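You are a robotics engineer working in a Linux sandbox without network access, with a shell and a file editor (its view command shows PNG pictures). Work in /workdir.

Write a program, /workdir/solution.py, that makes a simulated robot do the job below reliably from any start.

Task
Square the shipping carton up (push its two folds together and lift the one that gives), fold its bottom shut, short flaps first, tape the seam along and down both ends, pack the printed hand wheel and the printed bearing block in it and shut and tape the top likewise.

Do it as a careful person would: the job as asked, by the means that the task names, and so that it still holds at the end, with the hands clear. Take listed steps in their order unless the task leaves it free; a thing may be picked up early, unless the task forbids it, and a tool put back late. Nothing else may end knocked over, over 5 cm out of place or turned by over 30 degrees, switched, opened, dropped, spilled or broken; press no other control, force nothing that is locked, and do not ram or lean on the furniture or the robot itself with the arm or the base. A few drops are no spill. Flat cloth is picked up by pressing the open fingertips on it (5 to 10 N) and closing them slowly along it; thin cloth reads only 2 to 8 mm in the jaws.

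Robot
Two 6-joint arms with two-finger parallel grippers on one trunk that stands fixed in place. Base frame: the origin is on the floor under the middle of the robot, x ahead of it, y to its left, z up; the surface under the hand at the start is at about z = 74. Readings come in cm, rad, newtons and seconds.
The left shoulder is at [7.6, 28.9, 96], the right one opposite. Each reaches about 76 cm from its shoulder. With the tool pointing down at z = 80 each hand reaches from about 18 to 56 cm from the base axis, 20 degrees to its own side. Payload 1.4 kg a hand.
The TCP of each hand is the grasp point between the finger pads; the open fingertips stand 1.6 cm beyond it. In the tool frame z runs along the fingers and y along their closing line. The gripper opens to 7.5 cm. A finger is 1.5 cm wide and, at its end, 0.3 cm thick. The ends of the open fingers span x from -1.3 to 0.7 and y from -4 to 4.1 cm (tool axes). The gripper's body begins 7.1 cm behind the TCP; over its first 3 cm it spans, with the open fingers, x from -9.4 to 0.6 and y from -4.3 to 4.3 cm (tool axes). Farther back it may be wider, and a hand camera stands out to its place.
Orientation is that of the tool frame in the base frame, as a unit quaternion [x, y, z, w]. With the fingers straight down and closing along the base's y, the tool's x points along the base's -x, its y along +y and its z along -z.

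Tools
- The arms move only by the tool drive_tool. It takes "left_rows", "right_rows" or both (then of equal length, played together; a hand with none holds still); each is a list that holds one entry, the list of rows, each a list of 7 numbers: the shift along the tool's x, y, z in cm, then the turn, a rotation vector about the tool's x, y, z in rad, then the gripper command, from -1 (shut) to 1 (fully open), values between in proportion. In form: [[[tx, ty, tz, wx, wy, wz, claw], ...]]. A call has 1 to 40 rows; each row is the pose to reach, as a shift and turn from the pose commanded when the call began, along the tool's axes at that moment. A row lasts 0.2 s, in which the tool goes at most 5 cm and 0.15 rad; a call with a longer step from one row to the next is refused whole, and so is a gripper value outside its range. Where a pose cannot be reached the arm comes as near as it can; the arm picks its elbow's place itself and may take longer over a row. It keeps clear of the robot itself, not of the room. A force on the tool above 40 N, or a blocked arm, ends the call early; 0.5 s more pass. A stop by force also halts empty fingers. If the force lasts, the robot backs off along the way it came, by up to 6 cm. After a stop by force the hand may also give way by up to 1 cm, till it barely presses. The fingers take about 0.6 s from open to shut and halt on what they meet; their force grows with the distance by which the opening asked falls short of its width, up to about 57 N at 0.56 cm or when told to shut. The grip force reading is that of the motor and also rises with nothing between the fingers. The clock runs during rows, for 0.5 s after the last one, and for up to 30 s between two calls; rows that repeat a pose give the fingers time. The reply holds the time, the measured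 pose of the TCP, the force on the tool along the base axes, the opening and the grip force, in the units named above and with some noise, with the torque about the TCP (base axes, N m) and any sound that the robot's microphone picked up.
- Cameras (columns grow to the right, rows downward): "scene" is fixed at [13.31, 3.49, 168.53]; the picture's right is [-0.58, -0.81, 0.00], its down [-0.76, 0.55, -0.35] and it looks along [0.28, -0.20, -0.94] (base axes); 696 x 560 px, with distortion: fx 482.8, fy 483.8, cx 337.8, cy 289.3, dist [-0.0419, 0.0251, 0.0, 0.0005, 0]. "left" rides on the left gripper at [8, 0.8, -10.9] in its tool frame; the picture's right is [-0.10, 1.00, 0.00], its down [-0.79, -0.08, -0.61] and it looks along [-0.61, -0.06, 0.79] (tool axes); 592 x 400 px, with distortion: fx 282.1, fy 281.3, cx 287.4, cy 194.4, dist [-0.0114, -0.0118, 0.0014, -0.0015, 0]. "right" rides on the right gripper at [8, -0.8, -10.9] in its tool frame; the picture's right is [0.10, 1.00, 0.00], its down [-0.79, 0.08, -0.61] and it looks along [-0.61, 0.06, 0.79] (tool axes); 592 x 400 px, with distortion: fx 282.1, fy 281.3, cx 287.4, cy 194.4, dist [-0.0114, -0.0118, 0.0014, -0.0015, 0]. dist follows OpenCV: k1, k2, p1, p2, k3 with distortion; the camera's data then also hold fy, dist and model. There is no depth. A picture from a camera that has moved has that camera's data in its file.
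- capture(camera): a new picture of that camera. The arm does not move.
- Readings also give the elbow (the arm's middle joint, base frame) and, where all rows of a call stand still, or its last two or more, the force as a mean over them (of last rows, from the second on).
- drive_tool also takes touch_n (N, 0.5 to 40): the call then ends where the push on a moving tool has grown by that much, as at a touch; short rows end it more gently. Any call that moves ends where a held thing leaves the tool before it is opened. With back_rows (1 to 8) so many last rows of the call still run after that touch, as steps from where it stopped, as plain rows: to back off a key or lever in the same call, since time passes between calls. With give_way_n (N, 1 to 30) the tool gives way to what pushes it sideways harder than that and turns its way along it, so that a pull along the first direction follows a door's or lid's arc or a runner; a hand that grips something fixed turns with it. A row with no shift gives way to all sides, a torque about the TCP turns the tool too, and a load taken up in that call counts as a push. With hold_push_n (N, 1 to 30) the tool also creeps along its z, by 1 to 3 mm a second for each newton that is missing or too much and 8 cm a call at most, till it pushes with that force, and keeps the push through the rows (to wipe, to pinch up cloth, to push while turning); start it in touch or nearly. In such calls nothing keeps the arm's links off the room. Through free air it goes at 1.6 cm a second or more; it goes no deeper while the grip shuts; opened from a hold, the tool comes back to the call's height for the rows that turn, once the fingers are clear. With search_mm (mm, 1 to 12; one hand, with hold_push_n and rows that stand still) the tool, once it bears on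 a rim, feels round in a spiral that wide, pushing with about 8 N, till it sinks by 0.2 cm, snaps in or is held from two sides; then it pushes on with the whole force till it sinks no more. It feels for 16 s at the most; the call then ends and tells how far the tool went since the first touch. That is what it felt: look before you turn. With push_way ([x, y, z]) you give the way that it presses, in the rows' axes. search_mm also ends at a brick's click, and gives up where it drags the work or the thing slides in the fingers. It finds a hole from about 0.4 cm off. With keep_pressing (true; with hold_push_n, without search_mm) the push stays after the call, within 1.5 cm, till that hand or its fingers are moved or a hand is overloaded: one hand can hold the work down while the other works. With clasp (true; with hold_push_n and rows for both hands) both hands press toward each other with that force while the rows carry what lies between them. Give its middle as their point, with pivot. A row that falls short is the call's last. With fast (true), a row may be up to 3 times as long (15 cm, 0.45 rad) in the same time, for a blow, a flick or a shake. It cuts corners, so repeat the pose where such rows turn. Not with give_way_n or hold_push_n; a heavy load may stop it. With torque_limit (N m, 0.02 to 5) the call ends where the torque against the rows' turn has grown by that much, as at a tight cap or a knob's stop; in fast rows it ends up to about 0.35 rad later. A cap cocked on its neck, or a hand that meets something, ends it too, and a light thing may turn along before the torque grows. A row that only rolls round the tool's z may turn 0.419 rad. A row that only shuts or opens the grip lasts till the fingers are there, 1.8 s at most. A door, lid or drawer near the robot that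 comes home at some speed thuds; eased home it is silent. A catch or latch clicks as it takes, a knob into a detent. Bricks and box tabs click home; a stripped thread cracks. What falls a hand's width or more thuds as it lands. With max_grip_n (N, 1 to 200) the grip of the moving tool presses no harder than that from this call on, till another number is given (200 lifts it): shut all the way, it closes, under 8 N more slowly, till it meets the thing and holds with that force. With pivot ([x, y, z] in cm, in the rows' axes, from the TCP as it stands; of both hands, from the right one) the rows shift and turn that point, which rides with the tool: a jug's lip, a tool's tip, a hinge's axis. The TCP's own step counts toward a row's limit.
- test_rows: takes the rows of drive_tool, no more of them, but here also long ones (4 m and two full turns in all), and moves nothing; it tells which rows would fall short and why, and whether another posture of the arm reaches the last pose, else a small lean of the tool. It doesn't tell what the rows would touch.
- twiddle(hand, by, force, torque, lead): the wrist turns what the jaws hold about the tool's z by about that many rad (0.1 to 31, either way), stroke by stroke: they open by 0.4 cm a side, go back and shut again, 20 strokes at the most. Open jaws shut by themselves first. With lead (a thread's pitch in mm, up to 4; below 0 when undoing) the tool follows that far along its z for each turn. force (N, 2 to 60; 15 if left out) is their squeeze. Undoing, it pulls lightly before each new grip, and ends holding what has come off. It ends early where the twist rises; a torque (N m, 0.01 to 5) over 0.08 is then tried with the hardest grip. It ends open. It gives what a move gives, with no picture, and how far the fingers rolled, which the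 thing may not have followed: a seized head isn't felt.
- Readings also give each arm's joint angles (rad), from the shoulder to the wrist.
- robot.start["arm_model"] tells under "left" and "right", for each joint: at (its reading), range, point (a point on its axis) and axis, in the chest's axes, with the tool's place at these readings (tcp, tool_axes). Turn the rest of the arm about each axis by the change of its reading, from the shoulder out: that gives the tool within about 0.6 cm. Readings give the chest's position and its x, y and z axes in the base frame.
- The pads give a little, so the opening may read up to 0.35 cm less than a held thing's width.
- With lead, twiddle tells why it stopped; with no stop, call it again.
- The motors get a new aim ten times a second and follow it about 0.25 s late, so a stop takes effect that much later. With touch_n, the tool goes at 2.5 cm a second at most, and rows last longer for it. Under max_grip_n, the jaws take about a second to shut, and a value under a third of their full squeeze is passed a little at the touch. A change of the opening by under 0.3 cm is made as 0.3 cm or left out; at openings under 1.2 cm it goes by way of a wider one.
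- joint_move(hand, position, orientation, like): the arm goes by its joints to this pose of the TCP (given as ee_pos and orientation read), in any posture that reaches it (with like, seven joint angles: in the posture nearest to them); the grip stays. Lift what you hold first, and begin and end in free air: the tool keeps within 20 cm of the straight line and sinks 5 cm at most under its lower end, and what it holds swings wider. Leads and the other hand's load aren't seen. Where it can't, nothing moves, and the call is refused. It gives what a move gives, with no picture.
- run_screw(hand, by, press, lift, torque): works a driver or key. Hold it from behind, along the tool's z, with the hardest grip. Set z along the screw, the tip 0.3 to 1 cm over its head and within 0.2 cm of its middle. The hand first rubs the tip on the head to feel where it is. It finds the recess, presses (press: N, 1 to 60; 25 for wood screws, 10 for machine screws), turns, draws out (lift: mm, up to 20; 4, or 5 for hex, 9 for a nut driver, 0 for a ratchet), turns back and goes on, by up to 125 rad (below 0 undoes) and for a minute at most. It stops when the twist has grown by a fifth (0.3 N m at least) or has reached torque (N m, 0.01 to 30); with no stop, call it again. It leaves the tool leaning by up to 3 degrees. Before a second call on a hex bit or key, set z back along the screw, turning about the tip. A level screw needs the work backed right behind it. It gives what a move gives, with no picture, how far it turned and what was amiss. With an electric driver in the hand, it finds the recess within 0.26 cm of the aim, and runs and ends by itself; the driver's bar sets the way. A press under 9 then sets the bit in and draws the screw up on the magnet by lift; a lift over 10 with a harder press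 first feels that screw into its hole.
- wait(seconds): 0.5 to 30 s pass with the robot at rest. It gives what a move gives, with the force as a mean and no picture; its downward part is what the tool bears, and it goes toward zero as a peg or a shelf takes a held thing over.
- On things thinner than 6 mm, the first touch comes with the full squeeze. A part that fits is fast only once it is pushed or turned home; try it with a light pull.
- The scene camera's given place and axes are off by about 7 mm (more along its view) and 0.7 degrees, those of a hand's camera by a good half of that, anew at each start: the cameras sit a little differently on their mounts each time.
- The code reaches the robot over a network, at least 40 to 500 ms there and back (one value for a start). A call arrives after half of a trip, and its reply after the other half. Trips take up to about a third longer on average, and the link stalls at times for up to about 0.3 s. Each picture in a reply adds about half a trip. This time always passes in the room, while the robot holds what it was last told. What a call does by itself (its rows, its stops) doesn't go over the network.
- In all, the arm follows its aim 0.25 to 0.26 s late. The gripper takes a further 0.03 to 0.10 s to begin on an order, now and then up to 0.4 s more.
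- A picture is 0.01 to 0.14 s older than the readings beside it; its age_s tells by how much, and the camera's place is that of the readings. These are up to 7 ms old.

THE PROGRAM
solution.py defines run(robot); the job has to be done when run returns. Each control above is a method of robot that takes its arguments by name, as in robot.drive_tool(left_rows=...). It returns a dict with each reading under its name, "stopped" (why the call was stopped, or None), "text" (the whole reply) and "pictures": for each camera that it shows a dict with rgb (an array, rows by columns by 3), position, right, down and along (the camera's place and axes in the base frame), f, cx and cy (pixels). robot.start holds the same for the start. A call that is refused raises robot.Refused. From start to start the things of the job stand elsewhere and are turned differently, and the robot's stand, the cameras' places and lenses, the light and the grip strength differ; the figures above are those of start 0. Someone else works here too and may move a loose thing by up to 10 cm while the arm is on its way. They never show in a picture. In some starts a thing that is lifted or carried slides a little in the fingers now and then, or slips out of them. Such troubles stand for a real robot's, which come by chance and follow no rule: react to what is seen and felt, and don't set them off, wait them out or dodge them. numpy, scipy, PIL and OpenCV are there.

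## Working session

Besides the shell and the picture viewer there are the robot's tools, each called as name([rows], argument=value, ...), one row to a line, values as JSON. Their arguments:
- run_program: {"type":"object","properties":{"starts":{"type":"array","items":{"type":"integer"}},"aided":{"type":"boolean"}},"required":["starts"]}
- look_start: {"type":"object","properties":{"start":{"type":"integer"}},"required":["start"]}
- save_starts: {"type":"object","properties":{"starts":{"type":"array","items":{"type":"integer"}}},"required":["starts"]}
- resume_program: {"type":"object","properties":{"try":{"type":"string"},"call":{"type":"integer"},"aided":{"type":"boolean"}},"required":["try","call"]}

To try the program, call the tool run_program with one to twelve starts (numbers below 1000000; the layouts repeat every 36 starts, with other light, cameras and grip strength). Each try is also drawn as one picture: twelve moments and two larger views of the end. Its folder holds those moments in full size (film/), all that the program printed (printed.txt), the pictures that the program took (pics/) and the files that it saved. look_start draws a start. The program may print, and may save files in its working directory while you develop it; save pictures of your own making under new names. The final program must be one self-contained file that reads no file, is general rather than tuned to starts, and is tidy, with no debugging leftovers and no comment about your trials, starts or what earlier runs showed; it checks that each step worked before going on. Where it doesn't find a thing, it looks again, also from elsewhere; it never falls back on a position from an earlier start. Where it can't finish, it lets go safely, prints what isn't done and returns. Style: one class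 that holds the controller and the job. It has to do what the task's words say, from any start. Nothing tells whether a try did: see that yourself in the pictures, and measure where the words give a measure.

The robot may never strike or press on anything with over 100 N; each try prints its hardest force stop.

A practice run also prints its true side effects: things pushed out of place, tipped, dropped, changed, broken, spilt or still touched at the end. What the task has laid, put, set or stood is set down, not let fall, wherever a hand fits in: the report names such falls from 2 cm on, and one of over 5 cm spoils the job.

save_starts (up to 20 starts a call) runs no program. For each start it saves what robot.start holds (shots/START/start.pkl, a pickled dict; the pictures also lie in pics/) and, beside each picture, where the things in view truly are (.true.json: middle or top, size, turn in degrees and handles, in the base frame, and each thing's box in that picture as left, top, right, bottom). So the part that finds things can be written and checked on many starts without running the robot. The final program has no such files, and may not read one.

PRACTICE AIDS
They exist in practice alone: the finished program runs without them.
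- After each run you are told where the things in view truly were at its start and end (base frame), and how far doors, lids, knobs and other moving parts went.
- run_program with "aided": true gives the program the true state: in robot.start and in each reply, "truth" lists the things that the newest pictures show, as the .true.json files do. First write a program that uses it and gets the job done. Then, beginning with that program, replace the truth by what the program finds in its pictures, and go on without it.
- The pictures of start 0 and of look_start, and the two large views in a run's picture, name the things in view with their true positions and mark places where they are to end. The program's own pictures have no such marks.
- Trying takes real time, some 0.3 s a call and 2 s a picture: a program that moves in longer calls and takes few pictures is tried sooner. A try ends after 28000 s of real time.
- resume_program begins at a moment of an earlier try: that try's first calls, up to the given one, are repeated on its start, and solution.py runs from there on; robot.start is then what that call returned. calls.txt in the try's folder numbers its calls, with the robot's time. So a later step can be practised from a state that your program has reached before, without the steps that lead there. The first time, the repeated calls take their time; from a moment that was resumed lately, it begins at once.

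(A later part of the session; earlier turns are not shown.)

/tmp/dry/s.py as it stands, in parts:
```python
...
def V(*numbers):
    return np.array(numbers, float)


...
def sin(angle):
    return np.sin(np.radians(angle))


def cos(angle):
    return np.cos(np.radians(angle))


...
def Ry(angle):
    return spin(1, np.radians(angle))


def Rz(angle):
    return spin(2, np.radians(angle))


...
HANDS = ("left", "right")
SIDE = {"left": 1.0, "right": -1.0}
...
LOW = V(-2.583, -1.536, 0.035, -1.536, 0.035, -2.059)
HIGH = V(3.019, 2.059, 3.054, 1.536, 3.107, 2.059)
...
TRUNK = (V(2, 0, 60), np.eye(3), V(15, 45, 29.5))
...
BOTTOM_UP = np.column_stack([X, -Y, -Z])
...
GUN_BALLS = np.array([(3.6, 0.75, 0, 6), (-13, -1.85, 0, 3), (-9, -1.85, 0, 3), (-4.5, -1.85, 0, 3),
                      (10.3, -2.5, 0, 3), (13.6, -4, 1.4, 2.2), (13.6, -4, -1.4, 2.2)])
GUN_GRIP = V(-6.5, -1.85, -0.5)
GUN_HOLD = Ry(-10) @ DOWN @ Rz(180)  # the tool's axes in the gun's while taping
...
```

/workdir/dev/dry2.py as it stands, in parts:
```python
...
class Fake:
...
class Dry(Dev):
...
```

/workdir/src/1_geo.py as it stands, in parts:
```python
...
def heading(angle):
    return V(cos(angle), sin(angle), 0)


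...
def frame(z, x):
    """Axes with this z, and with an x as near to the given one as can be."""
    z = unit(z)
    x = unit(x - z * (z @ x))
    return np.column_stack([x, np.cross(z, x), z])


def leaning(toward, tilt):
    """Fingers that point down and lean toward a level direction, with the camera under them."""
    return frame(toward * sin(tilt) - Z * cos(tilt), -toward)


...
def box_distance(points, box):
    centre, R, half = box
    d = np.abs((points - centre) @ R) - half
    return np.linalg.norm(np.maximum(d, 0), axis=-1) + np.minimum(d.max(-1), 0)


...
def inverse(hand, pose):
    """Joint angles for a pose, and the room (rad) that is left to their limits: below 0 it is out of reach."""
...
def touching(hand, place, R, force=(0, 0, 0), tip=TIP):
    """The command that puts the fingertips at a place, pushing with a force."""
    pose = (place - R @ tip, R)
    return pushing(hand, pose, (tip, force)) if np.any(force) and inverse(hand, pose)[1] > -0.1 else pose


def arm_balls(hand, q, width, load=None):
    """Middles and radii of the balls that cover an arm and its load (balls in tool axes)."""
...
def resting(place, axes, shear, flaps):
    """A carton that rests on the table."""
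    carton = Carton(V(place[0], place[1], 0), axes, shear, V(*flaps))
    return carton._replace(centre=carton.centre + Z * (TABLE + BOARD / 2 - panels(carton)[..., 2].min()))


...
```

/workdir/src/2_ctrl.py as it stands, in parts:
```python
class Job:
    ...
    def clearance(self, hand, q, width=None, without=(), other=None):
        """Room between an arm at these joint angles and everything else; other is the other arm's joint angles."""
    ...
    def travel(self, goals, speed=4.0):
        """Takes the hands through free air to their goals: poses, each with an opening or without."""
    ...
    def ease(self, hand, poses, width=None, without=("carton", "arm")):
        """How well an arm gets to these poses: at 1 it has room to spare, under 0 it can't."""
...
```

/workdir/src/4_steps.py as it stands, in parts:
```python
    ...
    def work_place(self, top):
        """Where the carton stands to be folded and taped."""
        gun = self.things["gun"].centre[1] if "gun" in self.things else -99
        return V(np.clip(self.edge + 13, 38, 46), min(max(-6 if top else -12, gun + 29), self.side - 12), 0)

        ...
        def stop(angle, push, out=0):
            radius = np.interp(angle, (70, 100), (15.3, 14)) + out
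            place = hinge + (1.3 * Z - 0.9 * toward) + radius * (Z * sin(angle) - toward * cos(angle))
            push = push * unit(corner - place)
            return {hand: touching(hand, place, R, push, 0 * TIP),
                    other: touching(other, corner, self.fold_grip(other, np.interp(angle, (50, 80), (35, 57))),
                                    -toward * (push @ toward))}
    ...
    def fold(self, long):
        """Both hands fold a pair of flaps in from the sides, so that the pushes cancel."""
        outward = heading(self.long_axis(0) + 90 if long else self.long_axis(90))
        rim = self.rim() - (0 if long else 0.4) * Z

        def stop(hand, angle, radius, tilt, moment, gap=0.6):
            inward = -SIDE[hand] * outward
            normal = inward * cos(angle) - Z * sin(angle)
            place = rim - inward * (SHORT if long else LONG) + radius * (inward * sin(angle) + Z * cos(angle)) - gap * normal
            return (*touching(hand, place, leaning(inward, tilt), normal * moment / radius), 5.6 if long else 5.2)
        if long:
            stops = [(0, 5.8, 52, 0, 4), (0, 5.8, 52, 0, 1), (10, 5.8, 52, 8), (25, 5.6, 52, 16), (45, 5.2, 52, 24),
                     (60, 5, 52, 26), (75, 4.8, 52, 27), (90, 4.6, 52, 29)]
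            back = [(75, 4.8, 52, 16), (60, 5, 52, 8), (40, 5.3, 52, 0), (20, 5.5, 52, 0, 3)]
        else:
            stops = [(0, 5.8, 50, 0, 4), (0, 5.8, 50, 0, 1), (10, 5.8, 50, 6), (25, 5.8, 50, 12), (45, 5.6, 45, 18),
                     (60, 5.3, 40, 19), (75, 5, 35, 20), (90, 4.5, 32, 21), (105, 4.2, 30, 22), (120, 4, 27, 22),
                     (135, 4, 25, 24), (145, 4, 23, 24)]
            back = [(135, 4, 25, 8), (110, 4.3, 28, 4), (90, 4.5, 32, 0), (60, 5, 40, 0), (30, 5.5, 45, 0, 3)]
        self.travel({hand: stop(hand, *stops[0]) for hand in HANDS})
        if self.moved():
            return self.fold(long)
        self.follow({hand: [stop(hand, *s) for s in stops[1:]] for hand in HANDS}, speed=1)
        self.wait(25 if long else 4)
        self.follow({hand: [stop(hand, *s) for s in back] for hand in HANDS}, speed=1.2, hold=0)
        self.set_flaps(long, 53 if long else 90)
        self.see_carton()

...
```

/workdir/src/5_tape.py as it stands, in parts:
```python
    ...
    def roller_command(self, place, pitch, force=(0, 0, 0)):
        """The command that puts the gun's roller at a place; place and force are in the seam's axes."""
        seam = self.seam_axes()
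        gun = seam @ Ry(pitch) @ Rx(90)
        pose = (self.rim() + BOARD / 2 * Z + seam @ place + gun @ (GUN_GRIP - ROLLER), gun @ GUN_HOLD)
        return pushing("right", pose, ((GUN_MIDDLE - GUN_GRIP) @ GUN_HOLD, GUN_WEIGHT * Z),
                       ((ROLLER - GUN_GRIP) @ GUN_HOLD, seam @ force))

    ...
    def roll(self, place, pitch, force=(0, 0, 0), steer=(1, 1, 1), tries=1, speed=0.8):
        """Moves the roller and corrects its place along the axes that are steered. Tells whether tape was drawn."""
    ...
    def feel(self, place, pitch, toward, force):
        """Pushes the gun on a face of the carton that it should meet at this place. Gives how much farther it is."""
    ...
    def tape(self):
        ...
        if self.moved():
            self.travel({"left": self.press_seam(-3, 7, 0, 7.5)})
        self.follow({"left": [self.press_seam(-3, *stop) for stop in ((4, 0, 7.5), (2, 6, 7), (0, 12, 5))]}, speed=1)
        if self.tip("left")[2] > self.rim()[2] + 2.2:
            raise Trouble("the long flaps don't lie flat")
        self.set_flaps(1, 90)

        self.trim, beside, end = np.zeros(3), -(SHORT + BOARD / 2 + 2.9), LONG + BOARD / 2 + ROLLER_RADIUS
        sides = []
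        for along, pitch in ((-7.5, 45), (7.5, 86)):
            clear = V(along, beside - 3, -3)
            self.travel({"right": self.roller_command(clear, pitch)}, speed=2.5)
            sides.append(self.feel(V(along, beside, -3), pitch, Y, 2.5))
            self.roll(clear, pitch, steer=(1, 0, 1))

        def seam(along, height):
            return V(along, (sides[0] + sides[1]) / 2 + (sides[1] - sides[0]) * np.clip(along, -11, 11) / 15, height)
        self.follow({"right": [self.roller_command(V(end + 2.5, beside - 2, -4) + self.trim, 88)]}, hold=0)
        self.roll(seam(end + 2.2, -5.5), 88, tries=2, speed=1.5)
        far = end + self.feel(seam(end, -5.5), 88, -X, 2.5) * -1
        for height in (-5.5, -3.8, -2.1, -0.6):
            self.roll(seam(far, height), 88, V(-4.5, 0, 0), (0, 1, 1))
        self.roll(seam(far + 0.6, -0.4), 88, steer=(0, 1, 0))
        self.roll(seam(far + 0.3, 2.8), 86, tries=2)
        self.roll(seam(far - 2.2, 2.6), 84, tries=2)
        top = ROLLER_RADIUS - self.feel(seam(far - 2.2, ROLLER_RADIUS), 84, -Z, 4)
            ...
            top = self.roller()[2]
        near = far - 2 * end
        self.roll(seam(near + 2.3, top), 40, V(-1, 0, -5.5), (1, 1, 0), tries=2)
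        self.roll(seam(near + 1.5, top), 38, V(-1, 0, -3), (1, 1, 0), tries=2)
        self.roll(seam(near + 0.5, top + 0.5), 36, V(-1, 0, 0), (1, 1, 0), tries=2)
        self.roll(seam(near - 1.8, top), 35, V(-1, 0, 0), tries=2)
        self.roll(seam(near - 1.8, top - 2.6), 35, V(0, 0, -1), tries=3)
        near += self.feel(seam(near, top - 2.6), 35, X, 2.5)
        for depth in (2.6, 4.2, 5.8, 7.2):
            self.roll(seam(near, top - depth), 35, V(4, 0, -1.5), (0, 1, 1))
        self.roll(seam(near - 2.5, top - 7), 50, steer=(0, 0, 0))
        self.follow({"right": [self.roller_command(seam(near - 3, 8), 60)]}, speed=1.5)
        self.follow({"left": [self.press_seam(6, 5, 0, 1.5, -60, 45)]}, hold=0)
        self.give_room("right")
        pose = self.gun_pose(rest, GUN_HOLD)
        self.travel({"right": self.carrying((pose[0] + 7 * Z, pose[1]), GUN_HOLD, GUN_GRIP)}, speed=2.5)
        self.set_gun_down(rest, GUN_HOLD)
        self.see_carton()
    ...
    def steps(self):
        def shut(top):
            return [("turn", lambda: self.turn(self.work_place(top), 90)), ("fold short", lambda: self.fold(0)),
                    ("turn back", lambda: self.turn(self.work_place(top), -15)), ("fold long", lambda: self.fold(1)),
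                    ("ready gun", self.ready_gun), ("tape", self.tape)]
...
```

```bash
        if c is None: raise Trouble("no carton in truth")
        s.note("SEEN",show(c),"WANT",s.carton and show(s.carton))
        k=np.argmax(abs(c.axes[2])); up=c.axes[:,k]*np.sign(c.axes[2,k])
        R=Rot.align_vectors([Z],[up])[0].as_matrix()@c.axes
        if s.carton is not None:
            if R[:,0]@s.carton.axes[:,0]<0: R=R@Rz(180)
            if abs(R[2]@s.carton.axes[2])<.7 or up[2]<.95: raise Trouble("carton lies otherwise "+show(c))
        s.carton=resting(c.centre,R,c.shear,s.carton.flaps if s.carton else (0,0,0,0))
    def survey(s):
        m=true_carton(s.T0,None); g=None
        s.look(np.array([(x,y,TABLE) for x in (28,45,62) for y in range(-62,26,12)]))
        s.adopt()
        for n in NAMES: s.things[n]=s.true_thing(n) or s.look_gun()
        s.gun_home=s.things["gun"]
        key=min(CFG["edges"],key=lambda k:np.linalg.norm(V(*k)-np.r_[s.things["wheel"].centre[:2],s.things["block"].centre[:2]]))
        s.edge,s.side=CFG["edges"][key]; lf=s.T.get("carton leaflet")
        s.foot=lf["centre"][0]-10.5 if lf else s.edge+37
        print("edge",s.edge,"side",s.side,"foot",round(s.foot,1),"gun",s.gun_home)
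    def look_gun(s):
        s.travel({"right":(V(45,-52,98),Rz(-25)@leaning(X,0))}); s.capture("right"); return s.true_thing("gun")
    def see_carton(s): s.look(); s.adopt()
    def moved(s):
        old=s.carton; s.capture("scene")
        if true_carton(s.T,old) is None: return False
        s.adopt()
        m=np.linalg.norm(old.centre-s.carton.centre)>1.5 or apart(old,s.carton)[1]>.1
        if m: print("MOVED carton",s.tag,s.carton.centre-old.centre)
        return m
    def see_close(s,hand,name):
        s.capture(hand); t=s.true_thing(name)
        if t is None: s.capture("scene"); t=s.true_thing(name)
        if t is None: s.note("not seen",name); return s.things[name]
        if np.linalg.norm(t.centre-s.things[name].centre)>1.5: print("MOVED",name,s.tag,t.centre-s.things[name].centre)
        return t
def run(robot):
    job=globals()[CFG.get("cls","Aided")](robot)
    if CFG.get("state"):
        job.carton=job.carton and Carton(*job.carton); job.things={n:Thing(*t) for n,t in job.things.items()}
        if hasattr(job,"gun_home"): job.gun_home=Thing(*job.gun_home)
    job.main()
E
cat > ../dev/build.py <<'E'
#!/usr/bin/env python3
# build.py [cls=Aided] [last=k] [run=NN first=k]
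import sys,glob,pickle,base64; sys.path.insert(0,'/workdir/dev')
from lay import layout
def build(args):
    cfg={k:(int(v) if v.isdigit() else v) for k,v in (a.split('=') for a in args)}
    E=pickle.load(open('/workdir/dev/edges.pkl','rb')); E.update({4:(23.5,26),12:(30.2,30),17:(25.2,9),28:(24.5,20),33:(19.7,30)})
    cfg['edges']={}
    for s in range(36):
        T=layout(s); cfg['edges'][tuple(T['printed hand wheel']['centre'][:2]+T['printed bearing block']['centre'][:2])]=tuple(map(float,E[s]))
    if 'run' in cfg:
        run=glob.glob(f"/workdir/runs/{cfg['run']:03d}_*")[0]
        n,st=pickle.load(open(f"{run}/state{cfg['first']:02d}.pkl",'rb')); cfg['call']=n; cfg['state']=base64.b64encode(pickle.dumps(st)).decode()
        print("resume",run.split('/')[-1],"call",n)
    src="".join(open(f).read() for f in sorted(glob.glob('/workdir/src/[1-5]*.py')))+"\n"+f"CFG={cfg!r}\n"+open('/workdir/dev/devx.py').read()
    compile(src,'solution.py','exec'); return src
if __name__=="__main__": open('/workdir/solution.py','w').write(build(sys.argv[1:]))
E
cat > ../dev/dry2.py <<'E'
import sys,os,pickle,io,contextlib; sys.path.insert(0,'/workdir/dev')
from build import build; from lay import layout
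src=build([]); os.makedirs('/tmp/dry',exist_ok=True); os.chdir('/tmp/dry'); open('s.py','w').write(src); exec(compile(src,'/tmp/dry/s.py','exec'))
class Fake:
    Refused=Exception
    def __init__(s,k):
        st=pickle.load(open(f'/workdir/shots/{k}/start.pkl','rb')); s.p={h:(V(*st[h+'_ee_pos']),Rot.from_quat(st[h+'_orientation']).as_matrix()) for h in HANDS}; s.t=0
        s.start={**s.out(),'pictures':st['pictures']}
    def out(s):
        d=dict(time_s=round(s.t,1),stopped=None,text='',pictures=dict(left=None,right=None,scene=None))
        for h in HANDS: d.update({h+'_ee_pos':s.p[h][0],h+'_orientation':Rot.from_matrix(s.p[h][1]).as_quat(),h+'_width':2.2,h+'_wrist_force':[0,0,0]})
        return d
    def drive_tool(s,**k):
        for h in HANDS:
            if h+'_rows' in k:
                rows=np.array([[0]*7]+k[h+'_rows'][0]); assert np.linalg.norm(np.diff(rows[:,:3],axis=0),axis=1).max()<5
                Q=Rot.from_rotvec(rows[:,3:6]); assert (Q[:-1].inv()*Q[1:]).magnitude().max()<.15
                r=rows[-1]; p,M=s.p[h]; s.p[h]=(p+M@r[:3],M@Q[-1].as_matrix()); n=len(rows)
        s.t+=.2*n+.3; return s.out()
    def capture(s,**k): return s.out()
    def wait(s,seconds): s.t+=seconds; return s.out()
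class Dry(Dev):
    def spy(s,*a): pass
    def note(s,*a): pass
    def survey(s):
        T=layout(s.no); s.look(np.array([(x,y,TABLE) for x in (28,45,62) for y in range(-62,26,12)]))
        c=true_carton(T,None) if s.no!=7 else resting((39.5,-10),Rz(91)@LYING,2,(0,0,0,0))
        s.carton=resting(c.centre,Rz(azimuth(c.axes[:,2]))@LYING,2,(0,0,0,0)); s.T=T
        for n in NAMES: s.things[n]=s.true_thing(n) or Thing(c.centre*V(1,1,0)+V(4,-31,76.9),8)
        s.gun_home=s.things['gun']; s.T={}
        key=min(CFG["edges"],key=lambda k:np.linalg.norm(V(*k)-np.r_[s.things["wheel"].centre[:2],s.things["block"].centre[:2]]))
        s.edge,s.side=CFG["edges"][key]; lf=T.get("carton leaflet"); s.foot=lf["centre"][0]-10.5 if lf else max(s.edge+37,panels(s.carton)[...,0].max()+2)
    def see_carton(s): s.look()
    def moved(s): return False
    def see_close(s,h,n): return s.things[n]
    def feel(s,place,pitch,toward,force): s.roll(place,pitch,force*toward,(0,0,0)); return 0
    def roll(s,place,pitch,force=(0,0,0),*a,**k): s.follow({"right":[s.roller_command(place,pitch,force)]}); s.last=place; return True
    def roller(s): return s.last
    def tip(s,h): return super().tip(h)+(s.fake(h))
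    def fake(s,h): return Y*(-SIDE[h]*.3*s.robot.n) if 0 else 0
    def set_on_table(s,p): super().set_on_table(p); return {h:TABLE for h in p}
    def store(s,n,k):
        a=s.things[n].centre; super().store(n,k); b=s.things[n].centre
        room=min(box_distance(b*V(1,1,0)+x[0]*Z,x) for x in k)-SIZE[n][0]/2
        s.msg.append(f"{n[0]}{a[:2].round()}>{b[:2].round()}r{room:.0f}")
    def play(s,rows,**o):
        for h in rows:
            q=[inverse(h,p) for p,_ in rows[h]]; m=min(r for _,r in q); i=np.argmin([r for _,r in q]); Q=np.array([x for x,_ in q])
            if m<0:
                j=np.argmin(np.minimum(Q[i]-LOW,HIGH-Q[i])); s.bad(f"{h[0]}q{j+1 if min(Q[i,j]-LOW[j],HIGH[j]-Q[i,j])<=m+1e-9 else 'R'}",m,rows[h][i][0][0])
                rows[h]=[(forward(h,np.clip(x,LOW,HIGH)) if r<0 else p,w) for (p,w),(x,r) in zip(rows[h],q)]
            oq=np.array([inverse(OTHER[h],p)[0] for p,_ in rows[OTHER[h]]]) if OTHER[h] in rows else None
            ld=s.load[h]; M,rad=arm_balls(h,Q,rows[h][-1][1],ld)
            d=(box_distance(M,TRUNK)-rad)[:,4:].min()
            if d<0: s.bad(h[0]+"trunk",d,'')
            d=(np.maximum((V(s.foot,0,TABLE)-M)@unit(V(1,0,-.5)),M[...,2]-101)-rad).min()
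            if d<0: s.bad(h[0]+"leaf",d,'')
            d=(M[...,2]-rad-TABLE)[:,:CAMERA_BALL+1].min()
            if d<0.5: s.bad(h[0]+"table",d,'')
            N,r2=arm_balls(OTHER[h],s.joints(OTHER[h]) if oq is None else oq,s.width[OTHER[h]],s.load[OTHER[h]])
            d=(np.linalg.norm(M[:,:,None]-N[...,None,:,:],axis=-1)-rad[:,None]-r2).min()
            if d<0: s.bad("arms",d,'')
        try: super().play(rows,**o)
        except AssertionError: s.aim.update({h:rows[h][-1][0] for h in rows}); s.robot.r.p.update(s.aim); s.now=s.robot.r.out(); s.bad("jump",0,'')
    def bad(s,what,v,x):
        k=f"{s.k}{s.tag[:6]}:{what}"
        if v<=s.issues.get(k,(9,))[0]: s.issues[k]=(v,x)
    def square(s):
        left=s.carton.axes[:,0]; places={h:s.carton.centre+SIDE[h]*(LONG+SHORT+2)*left for h in HANDS}
        s.travel({h:(*touching(h,places[h]+4*Z,s.fold_grip(h)),0) for h in HANDS}); s.set_on_table(places)
        s.lean_over("right",(places["left"]-1.7*left)*V(1,1,0)+74.25*Z,15,130,12)
def one(k):
    j=Dry(Fake(k)); j.no=k; j.issues={}; j.msg=[]
    with contextlib.redirect_stdout(io.StringIO()) as f: j.main()
    return f"{k} {' '.join(j.msg)} {f.getvalue().strip()} "+" ".join(f"{a}={v:.2f}"+(f"{x.round()}" if VERB and len(x) else "") for a,(v,x) in j.issues.items())
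VERB=len(sys.argv)>1 and len(sys.argv)<6
if __name__=="__main__":
    from multiprocessing import Pool
    with Pool(2) as p:
        for r in p.imap(one,[int(a) for a in sys.argv[1:]] or range(36)): print(r,flush=True)
E
cd /workdir; export OMP_NUM_THREADS=1 OPENBLAS_NUM_THREADS=1; time python3 dev/dry2.py 27 0
```

```text
27 w[33.  9.]>[33. 13.]r2 FAIL 7 turn back call 37: TypeError("can't multiply sequence by non-int of type 'numpy.bool'") @ <lambda>:1006 > turn:753
for twist, hand, wall, lean, tilt in product([least] + [least - np.sign(least) * 180] * (abs(least) > 50), 4stand :rtrunk=-0.33
0 w[34.  3.]>[32.  6.]r2 b[46.  3.]>[49. 11.]r2 FAIL 7 turn back call 45: TypeError("can't multiply sequence by non-int of type 'numpy.bool'") @ <lambda>:1006 > turn:753
for twist, hand, wall, lean, tilt in product([least] + [least - np.sign(least) * 180] * (abs(least) > 50), 4stand :rtrunk=-0.33
real	0m1.165s
user	0m1.465s
sys	0m0.152s
```

```bash
cd /workdir; export OMP_NUM_THREADS=1 OPENBLAS_NUM_THREADS=1; sed -i 's/\[least - np.sign(least) \* 180\] \* (abs(least) > 50)/[least - np.sign(least) * 180] * int(abs(least) > 50)/' src/4_steps.py; time python3 dev/dry2.py 27 0 22 33
```

```text
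27 w[33.  9.]>[33. 13.]r2 FAIL 10 tape call 66: Trouble('a pose is out of reach') @ tape:958 > travel:379 4stand :rtrunk=-0.33 9ready :rleaf=-0.45
0 w[34.  3.]>[32.  6.]r2 b[46.  3.]>[49. 11.]r2 FAIL 10 tape call 74: Trouble('a pose is out of reach') @ tape:958 > travel:379 4stand :rtrunk=-0.33 9ready :rleaf=-0.63
22  FAIL 6 fold short call 24: Trouble('a pose is out of reach') @ <lambda>:1005 > fold:795 > travel:379 
33  FAIL 10 tape call 58: Trouble('a pose is out of reach') @ tape:958 > travel:379 4stand :rtrunk=-0.76
real	0m2.322s
user	0m3.627s
sys	0m0.100s
```

```bash
cd /workdir; export OMP_NUM_THREADS=1 OPENBLAS_NUM_THREADS=1; cat > /tmp/r1.py <<'E'
import sys; sys.argv=['x']; exec(open('/workdir/dev/dry2.py').read().split('VERB=')[0])
j=Dry(Fake(27))
def marg(h,p):
    q,m=inverse(h,p); k=np.argmin(np.minimum(q-LOW,HIGH-q)); return m,(str(k+1) if min(q[k]-LOW[k],HIGH[k]-q[k])<=m+1e-9 else 'R')
end=12.05
path={'fw':[((end+2.2,0,-5.5),88,(0,0,0)),((end,0,-5.5),88,(-4.5,0,0)),((end+.3,0,2.8),86,(0,0,0))],
'top':[((a,0,1.2),np.interp(a,(-9.5,-7,-2,3,9),(42,50,65,78,83)),(-1,0,-7)) for a in (9.8,3,-2,-7,-9.5)],
'nw':[((-13.9,0,1.2),35,(-1,0,0)),((-13.9,0,-1.4),35,(0,0,-1)),((-end,0,-6),35,(4,0,-1.5)),((-14.5,0,-5.8),50,(0,0,0)),((-15,0,8),60,(0,0,0))],
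'tn':[((-7.5,-13.7,-3),45,(0,0,0)),((-7.5,-10.7,-3),45,(0,2.5,0))],'tf':[((7.5,-13.7,-3),86,(0,0,0)),((7.5,-10.7,-3),86,(0,2.5,0))]}
j.load['right']=np.column_stack([(GUN_BALLS[:, :3] - GUN_GRIP) @ GUN_HOLD, GUN_BALLS[:, 3]])
for top in (0,1):
  for az in (-5,-15,-25):
    for y in (-12,-6,0):
      s=f"top{top} az{az} y{y}: "
      for x in (38,42,46):
        j.carton=resting((x,y),Rz(az)@(np.eye(3) if top else BOTTOM_UP),90,(90,90,90,90) if top else (90,90,0,0))
        s+=f" |x{x}"
        for n,L in path.items():
            P=[j.roller_command(V(*a),d,V(*F)) for a,d,F in L]
            m=min(marg('right',p) for p in P)
            M,r=arm_balls('right',np.array([inverse('right',p)[0] for p in P]),2.2,j.load['right']); d=(box_distance(M,TRUNK)-r)[:,4:].min()
            if m[0]<.06: s+=f" {n}{m[1]}:{m[0]:.2f}"
            if d<.5: s+=f" {n}T{d:.0f}"
      print(s)
E
python3 /tmp/r1.py
```

```text
top0 az-5 y-12:  |x38 nw2:-0.06 tn4:-0.93 tf4:-0.95 |x42 fwR:0.00 nw2:-0.08 tn4:-0.79 tf4:-1.08 |x46 fwR:0.00 topR:0.03 nw3:0.03 tn6:-0.80 tf4:-0.98
top0 az-5 y-6:  |x38 nw3:0.04 tn4:-0.79 tf4:-0.24 |x42 nw3:0.03 tn6:-0.89 tf4:-0.30 |x46 fwR:0.00 nw3:0.05 tn6:-0.24 tf4:-0.44
top0 az-5 y0:  |x38 |x42 |x46 fwR:0.00
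top0 az-15 y-12:  |x38 nw3:0.05 tn4:-2.65 tf4:-0.35 |x42 nw3:0.04 tn4:-0.76 tf4:-0.24 |x46 fwR:0.05 nw3:0.04 tn6:-0.31 tf4:-0.18
top0 az-15 y-6:  |x38 tn2:-0.05 |x42 |x46
top0 az-15 y0:  |x38 |x42 |x46
top0 az-25 y-12:  |x38 |x42 tn2:-0.05 |x46
top0 az-25 y-6:  |x38 |x42 |x46
top0 az-25 y0:  |x38 |x42 |x46
top1 az-5 y-12:  |x38 top2:0.00 topT0 nw2:-0.76 nwT-4 tn4:-0.49 tf4:-0.60 |x42 nw2:-0.83 nwT-5 tn6:-0.57 tf4:-0.71 |x46 fwR:0.00 nw3:-0.27 tn6:-0.80 tf4:-0.85
top1 az-5 y-6:  |x38 nw3:-0.22 nwT-1 tn6:-0.63 tf5:-0.01 |x42 nw3:-0.22 tn6:-0.89 tf5:-0.00 |x46 nw3:-0.17 tn6:-0.24 tf4:-0.03
top1 az-5 y0:  |x38 nw4:-0.02 nwT-1 tn2:-0.14 |x42 nw4:-0.06 tn3:0.00 |x46 nw4:-0.07 tn3:0.05
top1 az-15 y-12:  |x38 nw3:-0.20 nwT-1 tn4:-0.61 tnT-2 tf4:-0.05 |x42 nw3:-0.22 nwT-0 tn6:-0.67 tf5:-0.01 |x46 nw3:-0.20 tn6:-0.31 tf5:0.00
top1 az-15 y-6:  |x38 nw3:0.02 nwT-1 tn2:-0.43 |x42 nw4:-0.02 nwT-0 tn2:-0.21 |x46 nw4:-0.05 tn3:-0.00
top1 az-15 y0:  |x38 nwT-1 tn3:-0.02 |x42 nwT-0 tn3:-0.02 |x46 tn3:0.00
top1 az-25 y-12:  |x38 nw3:0.04 nwT-1 tn2:-0.17 |x42 nw3:0.02 nwT-1 tn2:-0.43 tnT0 |x46 nw4:-0.01 tn2:-0.16
top1 az-25 y-6:  |x38 nwT-1 tn3:-0.00 |x42 nwT-1 tn3:-0.02 |x46 tn3:-0.02
top1 az-25 y0:  |x38 nwT-1 tn3:0.06 |x42 nwT-1 tn3:0.04 |x46
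```

```bash
cd /workdir; export OMP_NUM_THREADS=1 OPENBLAS_NUM_THREADS=1; python3 - <<'E'
s=open('/tmp/r1.py').read()
s=s.replace("'tn':[((-7.5,-13.7,-3),45,(0,0,0)),((-7.5,-10.7,-3),45,(0,2.5,0))],","").replace("(-5,-15,-25)","(-15,-20,-25)").replace("(-12,-6,0)","((-6,-3,0) if top else (-12,-9,-6))").replace("(38,42,46)","(37,40,43,47)")
s=s.replace('s+=f" {n}T{d:.0f}"','s+=f" {n}T{d:.1f}b{np.argmin((box_distance(M,TRUNK)-r)[:,4:].min(0))+4}"').replace("((-end,0,-6),35,(4,0,-1.5))","((-end,0,-5.5),40,(4,0,-1.5))").replace("<.06","<.08")
exec(s); print(len(RADII),CAMERA_BALL)
E
```

```text
top0 az-15 y-12:  |x37 tf4:-0.38 |x40 tf4:-0.29 |x43 tf4:-0.22 |x47 fwR:0.00 tf4:-0.19
top0 az-15 y-9:  |x37 tf5:0.02 |x40 tf5:0.04 |x43 tf5:0.05 |x47 fwR:0.02 tf5:0.06
top0 az-15 y-6:  |x37 |x40 |x43 |x47 fwR:0.04
top0 az-20 y-12:  |x37 tf4:-0.03 |x40 tf5:0.03 |x43 tf5:0.05 |x47 tf5:0.07
top0 az-20 y-9:  |x37 |x40 |x43 |x47
top0 az-20 y-6:  |x37 |x40 |x43 |x47
top0 az-25 y-12:  |x37 tf5:0.07 |x40 |x43 |x47
top0 az-25 y-9:  |x37 |x40 |x43 |x47
top0 az-25 y-6:  |x37 |x40 |x43 |x47
top1 az-15 y-6:  |x37 nw3:0.03 nwT-1.0b37 |x40 nw3:0.02 |x43 nw3:0.03 |x47 nw3:0.07
top1 az-15 y-3:  |x37 nwT-1.0b37 |x40 |x43 |x47
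top1 az-15 y0:  |x37 nwT-1.0b37 |x40 |x43 |x47
top1 az-20 y-6:  |x37 nwT-0.8b37 |x40 |x43 |x47
top1 az-20 y-3:  |x37 nwT-0.8b37 |x40 |x43 |x47
top1 az-20 y0:  |x37 nwT-0.7b37 |x40 |x43 |x47
top1 az-25 y-6:  |x37 nwT-0.4b37 |x40 nwT0.5b24 |x43 |x47
top1 az-25 y-3:  |x37 nwT-0.4b37 |x40 nwT0.5b24 |x43 |x47
top1 az-25 y0:  |x37 nwT-0.3b37 |x40 nwT0.5b24 |x43 |x47
37 24
```

```bash
cd /workdir; export OMP_NUM_THREADS=1 OPENBLAS_NUM_THREADS=1; python3 - <<'E'
import re
def sub(f,a,b,n=1):
    s=open(f).read(); assert s.count(a)>=1,(f,a); open(f,'w').write(s.replace(a,b) if n==0 else s.replace(a,b,n))
f='src/4_steps.py'
sub(f,"min(max(-6 if top else -12, gun + 29), self.side - 12)","min(max(-5 if top else -10, gun + 29), self.side - 12)")
sub(f,"np.clip(self.edge + 13, 38, 46)","np.clip(self.edge + 12.5, 39, 47)")
sub(f,"""            return (*touching(hand, place, leaning(inward, tilt), normal * moment / radius), 5.6 if long else 5.2)
""","""            R = Rot.from_rotvec(np.radians(skew[hand]) * -Y).as_matrix() @ leaning(inward, tilt)
            return (*touching(hand, place, R, normal * moment / radius), 1.5)
""")
sub(f,"""        self.travel({hand: stop(hand, *stops[0]) for hand in HANDS})
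""","""        skew = {}
        for hand in HANDS:
            merits = []
            for skew[hand] in range(0, 41, 8):
                merits.append((self.ease(hand, [stop(hand, *s) for s in stops + back], 1.5) - skew[hand] / 200, skew[hand]))
            skew[hand] = max(merits)[1]
        self.travel({hand: stop(hand, *stops[0]) for hand in HANDS})
""")
f='src/5_tape.py'
sub(f,"self.work_place(top), -15","self.work_place(top), -22")
sub(f,"""        sides = []
        for along, pitch in ((-7.5, 45), (7.5, 86)):
            clear = V(along, beside - 3, -3)
            self.travel({"right": self.roller_command(clear, pitch)}, speed=2.5)
            sides.append(self.feel(V(along, beside, -3), pitch, Y, 2.5))
            self.roll(clear, pitch, steer=(1, 0, 1))

        def seam(along, height):
            return V(along, (sides[0] + sides[1]) / 2 + (sides[1] - sides[0]) * np.clip(along, -11, 11) / 15, height)
""","""        clear = V(7.5, beside - 2.5, -3)
        self.travel({"right": self.roller_command(clear, 86)}, speed=2.5)
        aside = self.feel(V(7.5, beside, -3), 86, Y, 2.5)
        self.roll(clear, 86, steer=(1, 0, 1))

        def seam(along, height):
            return V(along, aside, height)
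""")
sub(f,"self.roll(seam(near, top - depth), 35, V(4, 0, -1.5), (0, 1, 1))","self.roll(seam(near, top - depth), 32 + depth, V(4, 0, -1.5), (0, 1, 1))")
sub(f,"(2.6, 4.2, 5.8, 7.2)","(2.6, 4.1, 5.5, 6.8)")
E
time python3 dev/dry2.py
```

```text
0 w[34.  3.]>[32.  8.]r3 b[46.  3.]>[49. 11.]r2 FAIL 11 tumble call 122: Trouble('a pose is out of reach') @ tumble:825 > travel:379 4stand :rtrunk=-0.33 9ready :rleaf=-0.63
1 w[37.  8.]>[36. 10.]r2 b[39.  0.]>[46. 11.]r2 FAIL 11 tumble call 122: Trouble('a pose is out of reach') @ tumble:825 > travel:379 4stand :rtrunk=-0.33 9ready :rleaf=-3.77 10tape:rleaf=-1.37
2 b[36. 21.]>[32. 23.]r2 FAIL 11 tumble call 114: Trouble('a pose is out of reach') @ tumble:825 > travel:379 4stand :rtrunk=-0.33 9ready :rleaf=-2.64
3 b[42.  3.]>[35.  5.]r-2 w[31.  0.]>[30.  4.]r-1 FAIL 2 slide call 18: Trouble('a pose is out of reach') @ slide:624 > travel:379 
4 w[36. 18.]>[34. 20.]r2 b[45. 17.]>[52. 20.]r2 FAIL 11 tumble call 123: Trouble('a pose is out of reach') @ tumble:825 > travel:379 4stand :rtrunk=-0.33
5 w[30.  2.]>[31.  7.]r2 b[54. -5.]>[52.  7.]r2 FAIL 11 tumble call 123: Trouble('a pose is out of reach') @ tumble:825 > travel:379 4stand :rtrunk=-0.33 9ready :rleaf=-1.07
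6 w[46.  1.]>[34.  7.]r3 b[37. -2.]>[36.  3.]r-3 FAIL 2 slide call 19: Trouble('a pose is out of reach') @ slide:624 > travel:379 
7 b[48.  9.]>[49. 14.]r2 FAIL 11 tumble call 114: Trouble('a pose is out of reach') @ tumble:825 > travel:379 4stand :rtrunk=-0.33
8 b[44.  4.]>[37. 11.]r2 FAIL 2 slide call 10: Trouble('a pose is out of reach') @ slide:624 > travel:379 
9 b[46. 10.]>[52. 16.]r3 w[36.  9.]>[32. 11.]r3 FAIL 11 tumble call 122: Trouble('a pose is out of reach') @ tumble:825 > travel:379 4stand :rtrunk=-0.33 9ready :rleaf=-0.31
10 w[59.  1.]>[54. 11.]r4 FAIL 2 slide call 10: Trouble('a pose is out of reach') @ slide:624 > travel:379 
11 w[44.  3.]>[38.  6.]r2 b[67.  3.]>[60.  6.]r2 FAIL 13 pack block call 138: Trouble('a pose is out of reach') @ <lambda>:1015 > pack:571 > travel:379 4stand :rq4=-0.05 10tape:lqR=-0.28 11tumble:lq6=-0.06 11tumble:rq4=-0.03 12tumble:lq6=-0.06
12  FAIL 11 tumble call 106: Trouble('a pose is out of reach') @ tumble:825 > travel:379 9ready :rleaf=-0.59
13 b[54.  8.]>[52. 16.]r4 FAIL 11 tumble call 114: Trouble('a pose is out of reach') @ tumble:825 > travel:379 4stand :rtrunk=-0.33 10tape:rq4=-1.76 10tape:jump=0.00
14  FAIL 11 tumble call 106: Trouble('a pose is out of reach') @ tumble:825 > travel:379 4stand :rtrunk=-0.33
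15  FAIL 11 tumble call 106: Trouble('a pose is out of reach') @ tumble:825 > travel:379 4stand :rtrunk=-0.33 9ready :rleaf=-3.99
16 b[32.  2.]>[32.  6.]r1 FAIL 11 tumble call 114: Trouble('a pose is out of reach') @ tumble:825 > travel:379 4stand :rtrunk=-0.33
17 w[38.  2.]>[32.  5.]r0 b[54.  0.]>[52.  5.]r0 FAIL 2 slide call 18: Trouble('a pose is out of reach') @ slide:624 > travel:379 
18  FAIL 11 tumble call 102: Trouble('a pose is out of reach') @ tumble:825 > travel:379 9ready :rleaf=-3.92
19 w[46.  7.]>[49. 11.]r2 b[32. -2.]>[31.  8.]r2 FAIL 2 slide call 18: Trouble('a pose is out of reach') @ slide:624 > travel:379 
20 b[36.  4.]>[34.  5.]r-2 w[ 49. -10.]>[29.  5.]r-1 FAIL 2 slide call 18: Trouble('a pose is out of reach') @ slide:624 > travel:379 
21 b[55. 13.]>[52. 18.]r2 w[32.  1.]>[31. 18.]r2 FAIL 11 tumble call 122: Trouble('a pose is out of reach') @ tumble:825 > travel:379 4stand :rtrunk=-0.33
22  FAIL 13 pack block call 123: Trouble('a pose is out of reach') @ <lambda>:1015 > pack:571 > travel:379 4stand :rq4=-0.11 9ready :rleaf=-0.21 10tape:lqR=-0.32 11tumble:lq6=-0.05 11tumble:rq4=-0.05 12tumble:lq6=-0.06
23  FAIL 11 tumble call 106: Trouble('a pose is out of reach') @ tumble:825 > travel:379 4stand :rtrunk=-0.33
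24  FAIL 2 slide call 2: Trouble('a pose is out of reach') @ slide:624 > travel:379 
25 w[38.  5.]>[36.  9.]r2 FAIL 11 tumble call 114: Trouble('a pose is out of reach') @ tumble:825 > travel:379 10tape:lqR=-0.00
26 b[47. -2.]>[54.  6.]r2 w[34. -6.]>[31.  6.]r1 FAIL 11 tumble call 115: Trouble('a pose is out of reach') @ tumble:825 > travel:379 4stand :rtrunk=-0.33
27 w[33.  9.]>[33. 13.]r2 FAIL 11 tumble call 114: Trouble('a pose is out of reach') @ tumble:825 > travel:379 4stand :rtrunk=-0.33 9ready :rleaf=-0.45
28 b[41. 10.]>[33. 16.]r2 FAIL 11 tumble call 114: Trouble('a pose is out of reach') @ tumble:825 > travel:379 4stand :rtrunk=-0.33
29 b[43. 17.]>[44. 21.]r2 FAIL 11 tumble call 114: Trouble('a pose is out of reach') @ tumble:825 > travel:379 4stand :rtrunk=-0.33
30 b[41.  3.]>[38. 11.]r2 FAIL 2 slide call 10: Trouble('a pose is out of reach') @ slide:624 > travel:379 
31 b[48.  8.]>[52. 17.]r2 FAIL 11 tumble call 113: Trouble('a pose is out of reach') @ tumble:825 > travel:379 4stand :rtrunk=-0.33 7turn b:rq4=-3.44 7turn b:jump=0.00
32 w[37.  5.]>[33.  8.]r2 FAIL 11 tumble call 114: Trouble('a pose is out of reach') @ tumble:825 > travel:379 4stand :rtrunk=-0.33 9ready :rleaf=-2.63
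33  FAIL 11 tumble call 106: Trouble('a pose is out of reach') @ tumble:825 > travel:379 4stand :rtrunk=-0.76
34 w[37.  2.]>[34.  7.]r3 b[55. -5.]>[52.  7.]r2 FAIL 2 slide call 18: Trouble('a pose is out of reach') @ slide:624 > travel:379 
35 w[50.  3.]>[36. 10.]r3 b[43.  2.]>[50. 10.]r2 FAIL 11 tumble call 122: Trouble('a pose is out of reach') @ tumble:825 > travel:379 
real	0m18.099s
user	0m33.978s
sys	0m0.463s
```

```bash
cd /workdir; export OMP_NUM_THREADS=1 OPENBLAS_NUM_THREADS=1; cat > /tmp/r2.py <<'E'
import sys; sys.argv=['x']; exec(open('/workdir/dev/dry2.py').read().split('VERB=')[0])
j=Dry(Fake(27)); j.edge=20; j.foot=70
def marg(h,p):
    q,m=inverse(h,p); k=np.argmin(np.minimum(q-LOW,HIGH-q)); return m,(str(k+1) if min(q[k]-LOW[k],HIGH[k]-q[k])<=m+1e-9 else 'R')
for second in (0,1):
 for yaw,yaw1 in ((-22,0),(-22,-22),(0,0),(0,-20)):
  for x,y in ((39,-10),(47,-10),(39,-4)):
    ax=Rz(yaw)@(Ry(90) if second else np.eye(3))@BOTTOM_UP
    carton=resting((x,y),ax,90,(90,90,0,0)); s=f"{second} yaw{yaw}>{yaw1} {x},{y}:"
    for hand in HANDS:
      res=[]
      for al,th,roll in product((30,40,50,60,70),(-5,10,25,40,55),(0,)):
        P=[]
        for share,gap,force,lift in [(0,4,0,0),(0,0,5,0)]+[(f,0,5,2) for f in (0,.25,.5,.75,1)]+[(1,0,5,0),(1,4,0,0)]:
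            a=yaw+(yaw1-yaw)*share
            centre=resting((x,y),Rz(a)@Ry(90*share)@Rz(-yaw)@carton.axes,90,carton.flaps).centre+lift*Z
            out=SIDE[hand]*heading(90+a)
            R=Rz(a)@Ry(th+90*share)@frame(V(cos(al),-SIDE[hand]*sin(al),0),V(-sin(al),-SIDE[hand]*cos(al),0))
            P.append(touching(hand,centre+out*(7.85+gap),R,-force*out,V(.6,0,1.6)))
        m=min(marg(hand,p) for p in P); cl=j.clearance(hand,np.array([inverse(hand,p)[0] for p in P]),5.2,("arm",)).min()
        res.append((round(min(m[0],cl/10+.1),2),al,th,m[1],round(cl,1)))
      s+=f" {hand[0]}"+" ".join("(%.2f a%d t%d q%s c%.0f)"%r for r in sorted([r for r in res if r[1]>=40])[::-1][:2])
    print(s)
E
python3 /tmp/r2.py
```

```text
0 yaw-22>0 39,-10: l(-0.00 a40 t40 q6 c8) (-0.01 a50 t55 q6 c6) r(-0.03 a70 t40 q4 c0) (-0.03 a60 t40 q4 c-0)
0 yaw-22>0 47,-10: l(0.03 a40 t25 q6 c8) (0.01 a50 t40 q6 c6) r(-0.05 a50 t25 q4 c2) (-0.07 a60 t25 q4 c4)
0 yaw-22>0 39,-4: l(0.17 a40 t40 q4 c8) (0.16 a50 t40 q6 c6) r(-0.02 a50 t40 q3 c1) (-0.05 a40 t40 q3 c2)
0 yaw-22>-22 39,-10: l(0.25 a60 t10 q4 c6) (0.24 a50 t10 q4 c7) r(0.12 a50 t55 q6 c4) (0.10 a60 t40 q6 c-0)
0 yaw-22>-22 47,-10: l(0.02 a40 t-5 q4 c6) (0.01 a50 t-5 qR c7) r(0.07 a50 t40 q6 c5) (0.07 a40 t40 q6 c6)
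0 yaw-22>-22 39,-4: l(0.17 a50 t10 q4 c7) (0.13 a40 t10 q4 c7) r(-0.19 a40 t55 q6 c5) (-0.20 a40 t40 q6 c2)
0 yaw0>0 39,-10: l(-0.09 a40 t40 q6 c7) (-0.09 a40 t25 q6 c3) r(0.21 a50 t25 q4 c5) (0.20 a40 t25 q4 c3)
0 yaw0>0 47,-10: l(0.00 a40 t25 q6 c8) (0.00 a40 t10 q6 c7) r(0.21 a60 t10 q4 c6) (0.15 a50 t10 q4 c7)
0 yaw0>0 39,-4: l(0.09 a50 t40 q6 c6) (0.09 a50 t25 q6 c4) r(0.31 a60 t25 q4 c5) (0.24 a50 t25 q4 c4)
0 yaw0>-20 39,-10: l(0.01 a70 t25 q4 c4) (0.00 a60 t25 q4 c5) r(0.29 a60 t55 q6 c5) (0.26 a50 t40 q6 c6)
0 yaw0>-20 47,-10: l(-0.10 a70 t-5 qR c4) (-0.10 a60 t-5 q4 c6) r(0.20 a50 t40 q6 c6) (0.19 a40 t40 q4 c8)
0 yaw0>-20 39,-4: l(-0.07 a70 t10 q4 c4) (-0.12 a60 t25 q4 c5) r(0.08 a40 t55 q6 c7) (0.00 a50 t55 q6 c6)
1 yaw-22>0 39,-10: l(-0.00 a40 t55 q4 c1) (-0.00 a40 t40 q6 c2) r(0.03 a50 t40 q3 c-0) (-0.03 a60 t40 q4 c-1)
1 yaw-22>0 47,-10: l(0.03 a40 t25 q6 c3) (0.01 a50 t40 q6 c0) r(-0.01 a60 t25 q4 c-1) (-0.03 a50 t25 q4 c1)
1 yaw-22>0 39,-4: l(0.19 a40 t40 q6 c2) (0.13 a50 t40 q6 c0) r(-0.05 a40 t40 q3 c1) (-0.06 a60 t55 q6 c-1)
1 yaw-22>-22 39,-10: l(0.19 a50 t10 q4 c2) (0.10 a40 t10 q4 c4) r(0.08 a40 t55 q6 c1) (0.07 a50 t55 q6 c-0)
1 yaw-22>-22 47,-10: l(0.02 a50 t-5 qR c2) (-0.01 a40 t-5 q4 c4) r(0.07 a50 t40 q6 c0) (0.07 a40 t40 q6 c2)
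1 yaw-22>-22 39,-4: l(0.19 a50 t10 q4 c2) (0.08 a60 t10 q4 c-0) r(-0.19 a40 t55 q6 c1) (-0.20 a40 t40 q6 c1)
1 yaw0>0 39,-10: l(-0.09 a40 t55 q6 c1) (-0.09 a40 t40 q6 c2) r(0.26 a40 t25 q4 c2) (0.20 a50 t25 q4 c1)
1 yaw0>0 47,-10: l(0.00 a40 t25 q6 c3) (-0.01 a40 t10 q4 c4) r(0.10 a50 t10 q4 c2) (0.08 a60 t10 q5 c-0)
1 yaw0>0 39,-4: l(0.09 a50 t40 q6 c0) (0.09 a40 t40 q6 c2) r(0.16 a50 t25 q4 c1) (0.16 a40 t40 q4 c2)
1 yaw0>-20 39,-10: l(0.06 a50 t25 q4 c1) (0.04 a60 t25 q4 c-1) r(0.25 a40 t40 q6 c2) (0.20 a50 t25 q6 c1)
1 yaw0>-20 47,-10: l(-0.14 a60 t-5 q4 c-0) (-0.16 a70 t-5 qR c-2) r(0.21 a40 t40 q6 c2) (0.16 a40 t25 q6 c3)
1 yaw0>-20 39,-4: l(-0.00 a50 t25 q4 c1) (-0.01 a40 t25 q4 c2) r(0.08 a40 t55 q6 c1) (0.00 a50 t55 q6 c-0)
```

```bash
cd /workdir; export OMP_NUM_THREADS=1 OPENBLAS_NUM_THREADS=1; cat > /tmp/r2.py <<'E'
import sys; sys.argv=['x']; exec(open('/workdir/dev/dry2.py').read().split('VERB=')[0])
j=Dry(Fake(27)); j.edge=20; j.foot=70
def marg(h,p):
    q,m=inverse(h,p); k=np.argmin(np.minimum(q-LOW,HIGH-q)); return m,(str(k+1) if min(q[k]-LOW[k],HIGH[k]-q[k])<=m+1e-9 else 'R')
for second,yaw,yaw1 in ((0,-22,-8),(0,-30,-8),(1,-8,-8)):
  for x,y in ((39,-10),(47,-10),(39,-4)):
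    if second and y==-4: continue
    ax=Rz(yaw)@(Ry(90) if second else np.eye(3))@BOTTOM_UP
    carton=resting((x,y),ax,90,(90,90,0,0)); s=f"{second} yaw{yaw}>{yaw1} {x},{y}:"
    x1=min(x,45)
    for hand,sweep in (("right",90),("left",90),("left",45),("left",0),("right",30)):
      res=[]
      for al0,al1,th in product((40,55,70),(40,55,70),(10,25,40,55,70)):
        P=[]
        for mv,share,gap,force,lift in [(0,0,4,0,0),(0,0,0,5,0),(0,0,0,5,2)]+[(min(1,.5+2*f),f,0,5,2) for f in (0,.25,.5,.75,1)]+[(1,1,0,5,0),(1,1,4,0,0)]:
            a=yaw+(yaw1-yaw)*mv; al=al0+share*(al1-al0)
            centre=resting((x+(x1-x)*mv,y+(-9-y)*mv),Rz(a)@Ry(90*share)@Rz(-yaw)@carton.axes,90,carton.flaps).centre+lift*Z
            out=SIDE[hand]*heading(90+a)
            R=Rz(a)@Ry(th+sweep*share)@frame(V(cos(al),-SIDE[hand]*sin(al),0),V(-sin(al),-SIDE[hand]*cos(al),0))
            P.append(touching(hand,centre+out*(7.85+gap),R,-force*out,V(.6,0,1.6)))
        m=min(marg(hand,p) for p in P); cl=j.clearance(hand,np.array([inverse(hand,p)[0] for p in P]),5.2 if sweep==90 else 0,("arm",)).min()
        res.append((round(min(m[0],cl/10+.1),2),al0,al1,th,m[1],round(cl,1)))
      s+=f" {hand[0]}{sweep}"+" ".join("(%.2f a%d>%d t%d q%s c%.0f)"%r for r in sorted(res)[::-1][:1])
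    print(s)
E
python3 /tmp/r2.py
```

```text
0 yaw-22>-8 39,-10: r90(0.07 a55>70 t40 q3 c1) l90(0.15 a70>40 t10 q6 c6) l45(0.20 a55>55 t10 q4 c6) l0(0.30 a55>70 t25 q4 c4) r30(0.17 a55>70 t55 q3 c4)
0 yaw-22>-8 47,-10: r90(0.10 a70>70 t40 q4 c4) l90(0.21 a55>40 t10 q6 c7) l45(0.26 a55>55 t10 q6 c6) l0(0.37 a55>55 t25 q6 c6) r30(0.23 a55>70 t40 q6 c4)
0 yaw-22>-8 39,-4: r90(0.01 a55>70 t40 q4 c-0) l90(0.15 a55>40 t10 q6 c7) l45(0.19 a55>55 t10 q4 c6) l0(0.30 a55>70 t25 q4 c4) r30(0.01 a55>70 t40 q4 c-0)
0 yaw-30>-8 39,-10: r90(-0.02 a55>70 t55 q3 c1) l90(0.15 a55>40 t10 q6 c7) l45(0.21 a55>55 t10 q6 c6) l0(0.30 a55>70 t25 q4 c4) r30(-0.02 a55>70 t55 q3 c1)
0 yaw-30>-8 47,-10: r90(0.10 a55>70 t40 q4 c2) l90(0.21 a55>40 t10 q6 c7) l45(0.26 a55>55 t10 q6 c6) l0(0.37 a40>55 t25 q6 c6) r30(0.11 a55>70 t40 q6 c2)
0 yaw-30>-8 39,-4: r90(-0.16 a40>70 t40 q6 c0) l90(0.15 a55>40 t10 q6 c7) l45(0.19 a55>55 t10 q5 c6) l0(0.30 a40>70 t25 q4 c4) r30(-0.16 a40>70 t40 q6 c0)
1 yaw-8>-8 39,-10: r90(0.27 a55>40 t40 q4 c2) l90(0.14 a70>40 t25 q6 c3) l45(0.15 a70>40 t25 q6 c3) l0(0.25 a55>40 t40 q6 c2) r30(0.41 a55>40 t70 q6 c4)
1 yaw-8>-8 47,-10: r90(0.36 a55>40 t25 q4 c3) l90(0.21 a70>40 t10 q6 c4) l45(0.25 a70>40 t10 q6 c3) l0(0.29 a55>40 t40 q6 c2) r30(0.39 a55>40 t70 q6 c4)
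```

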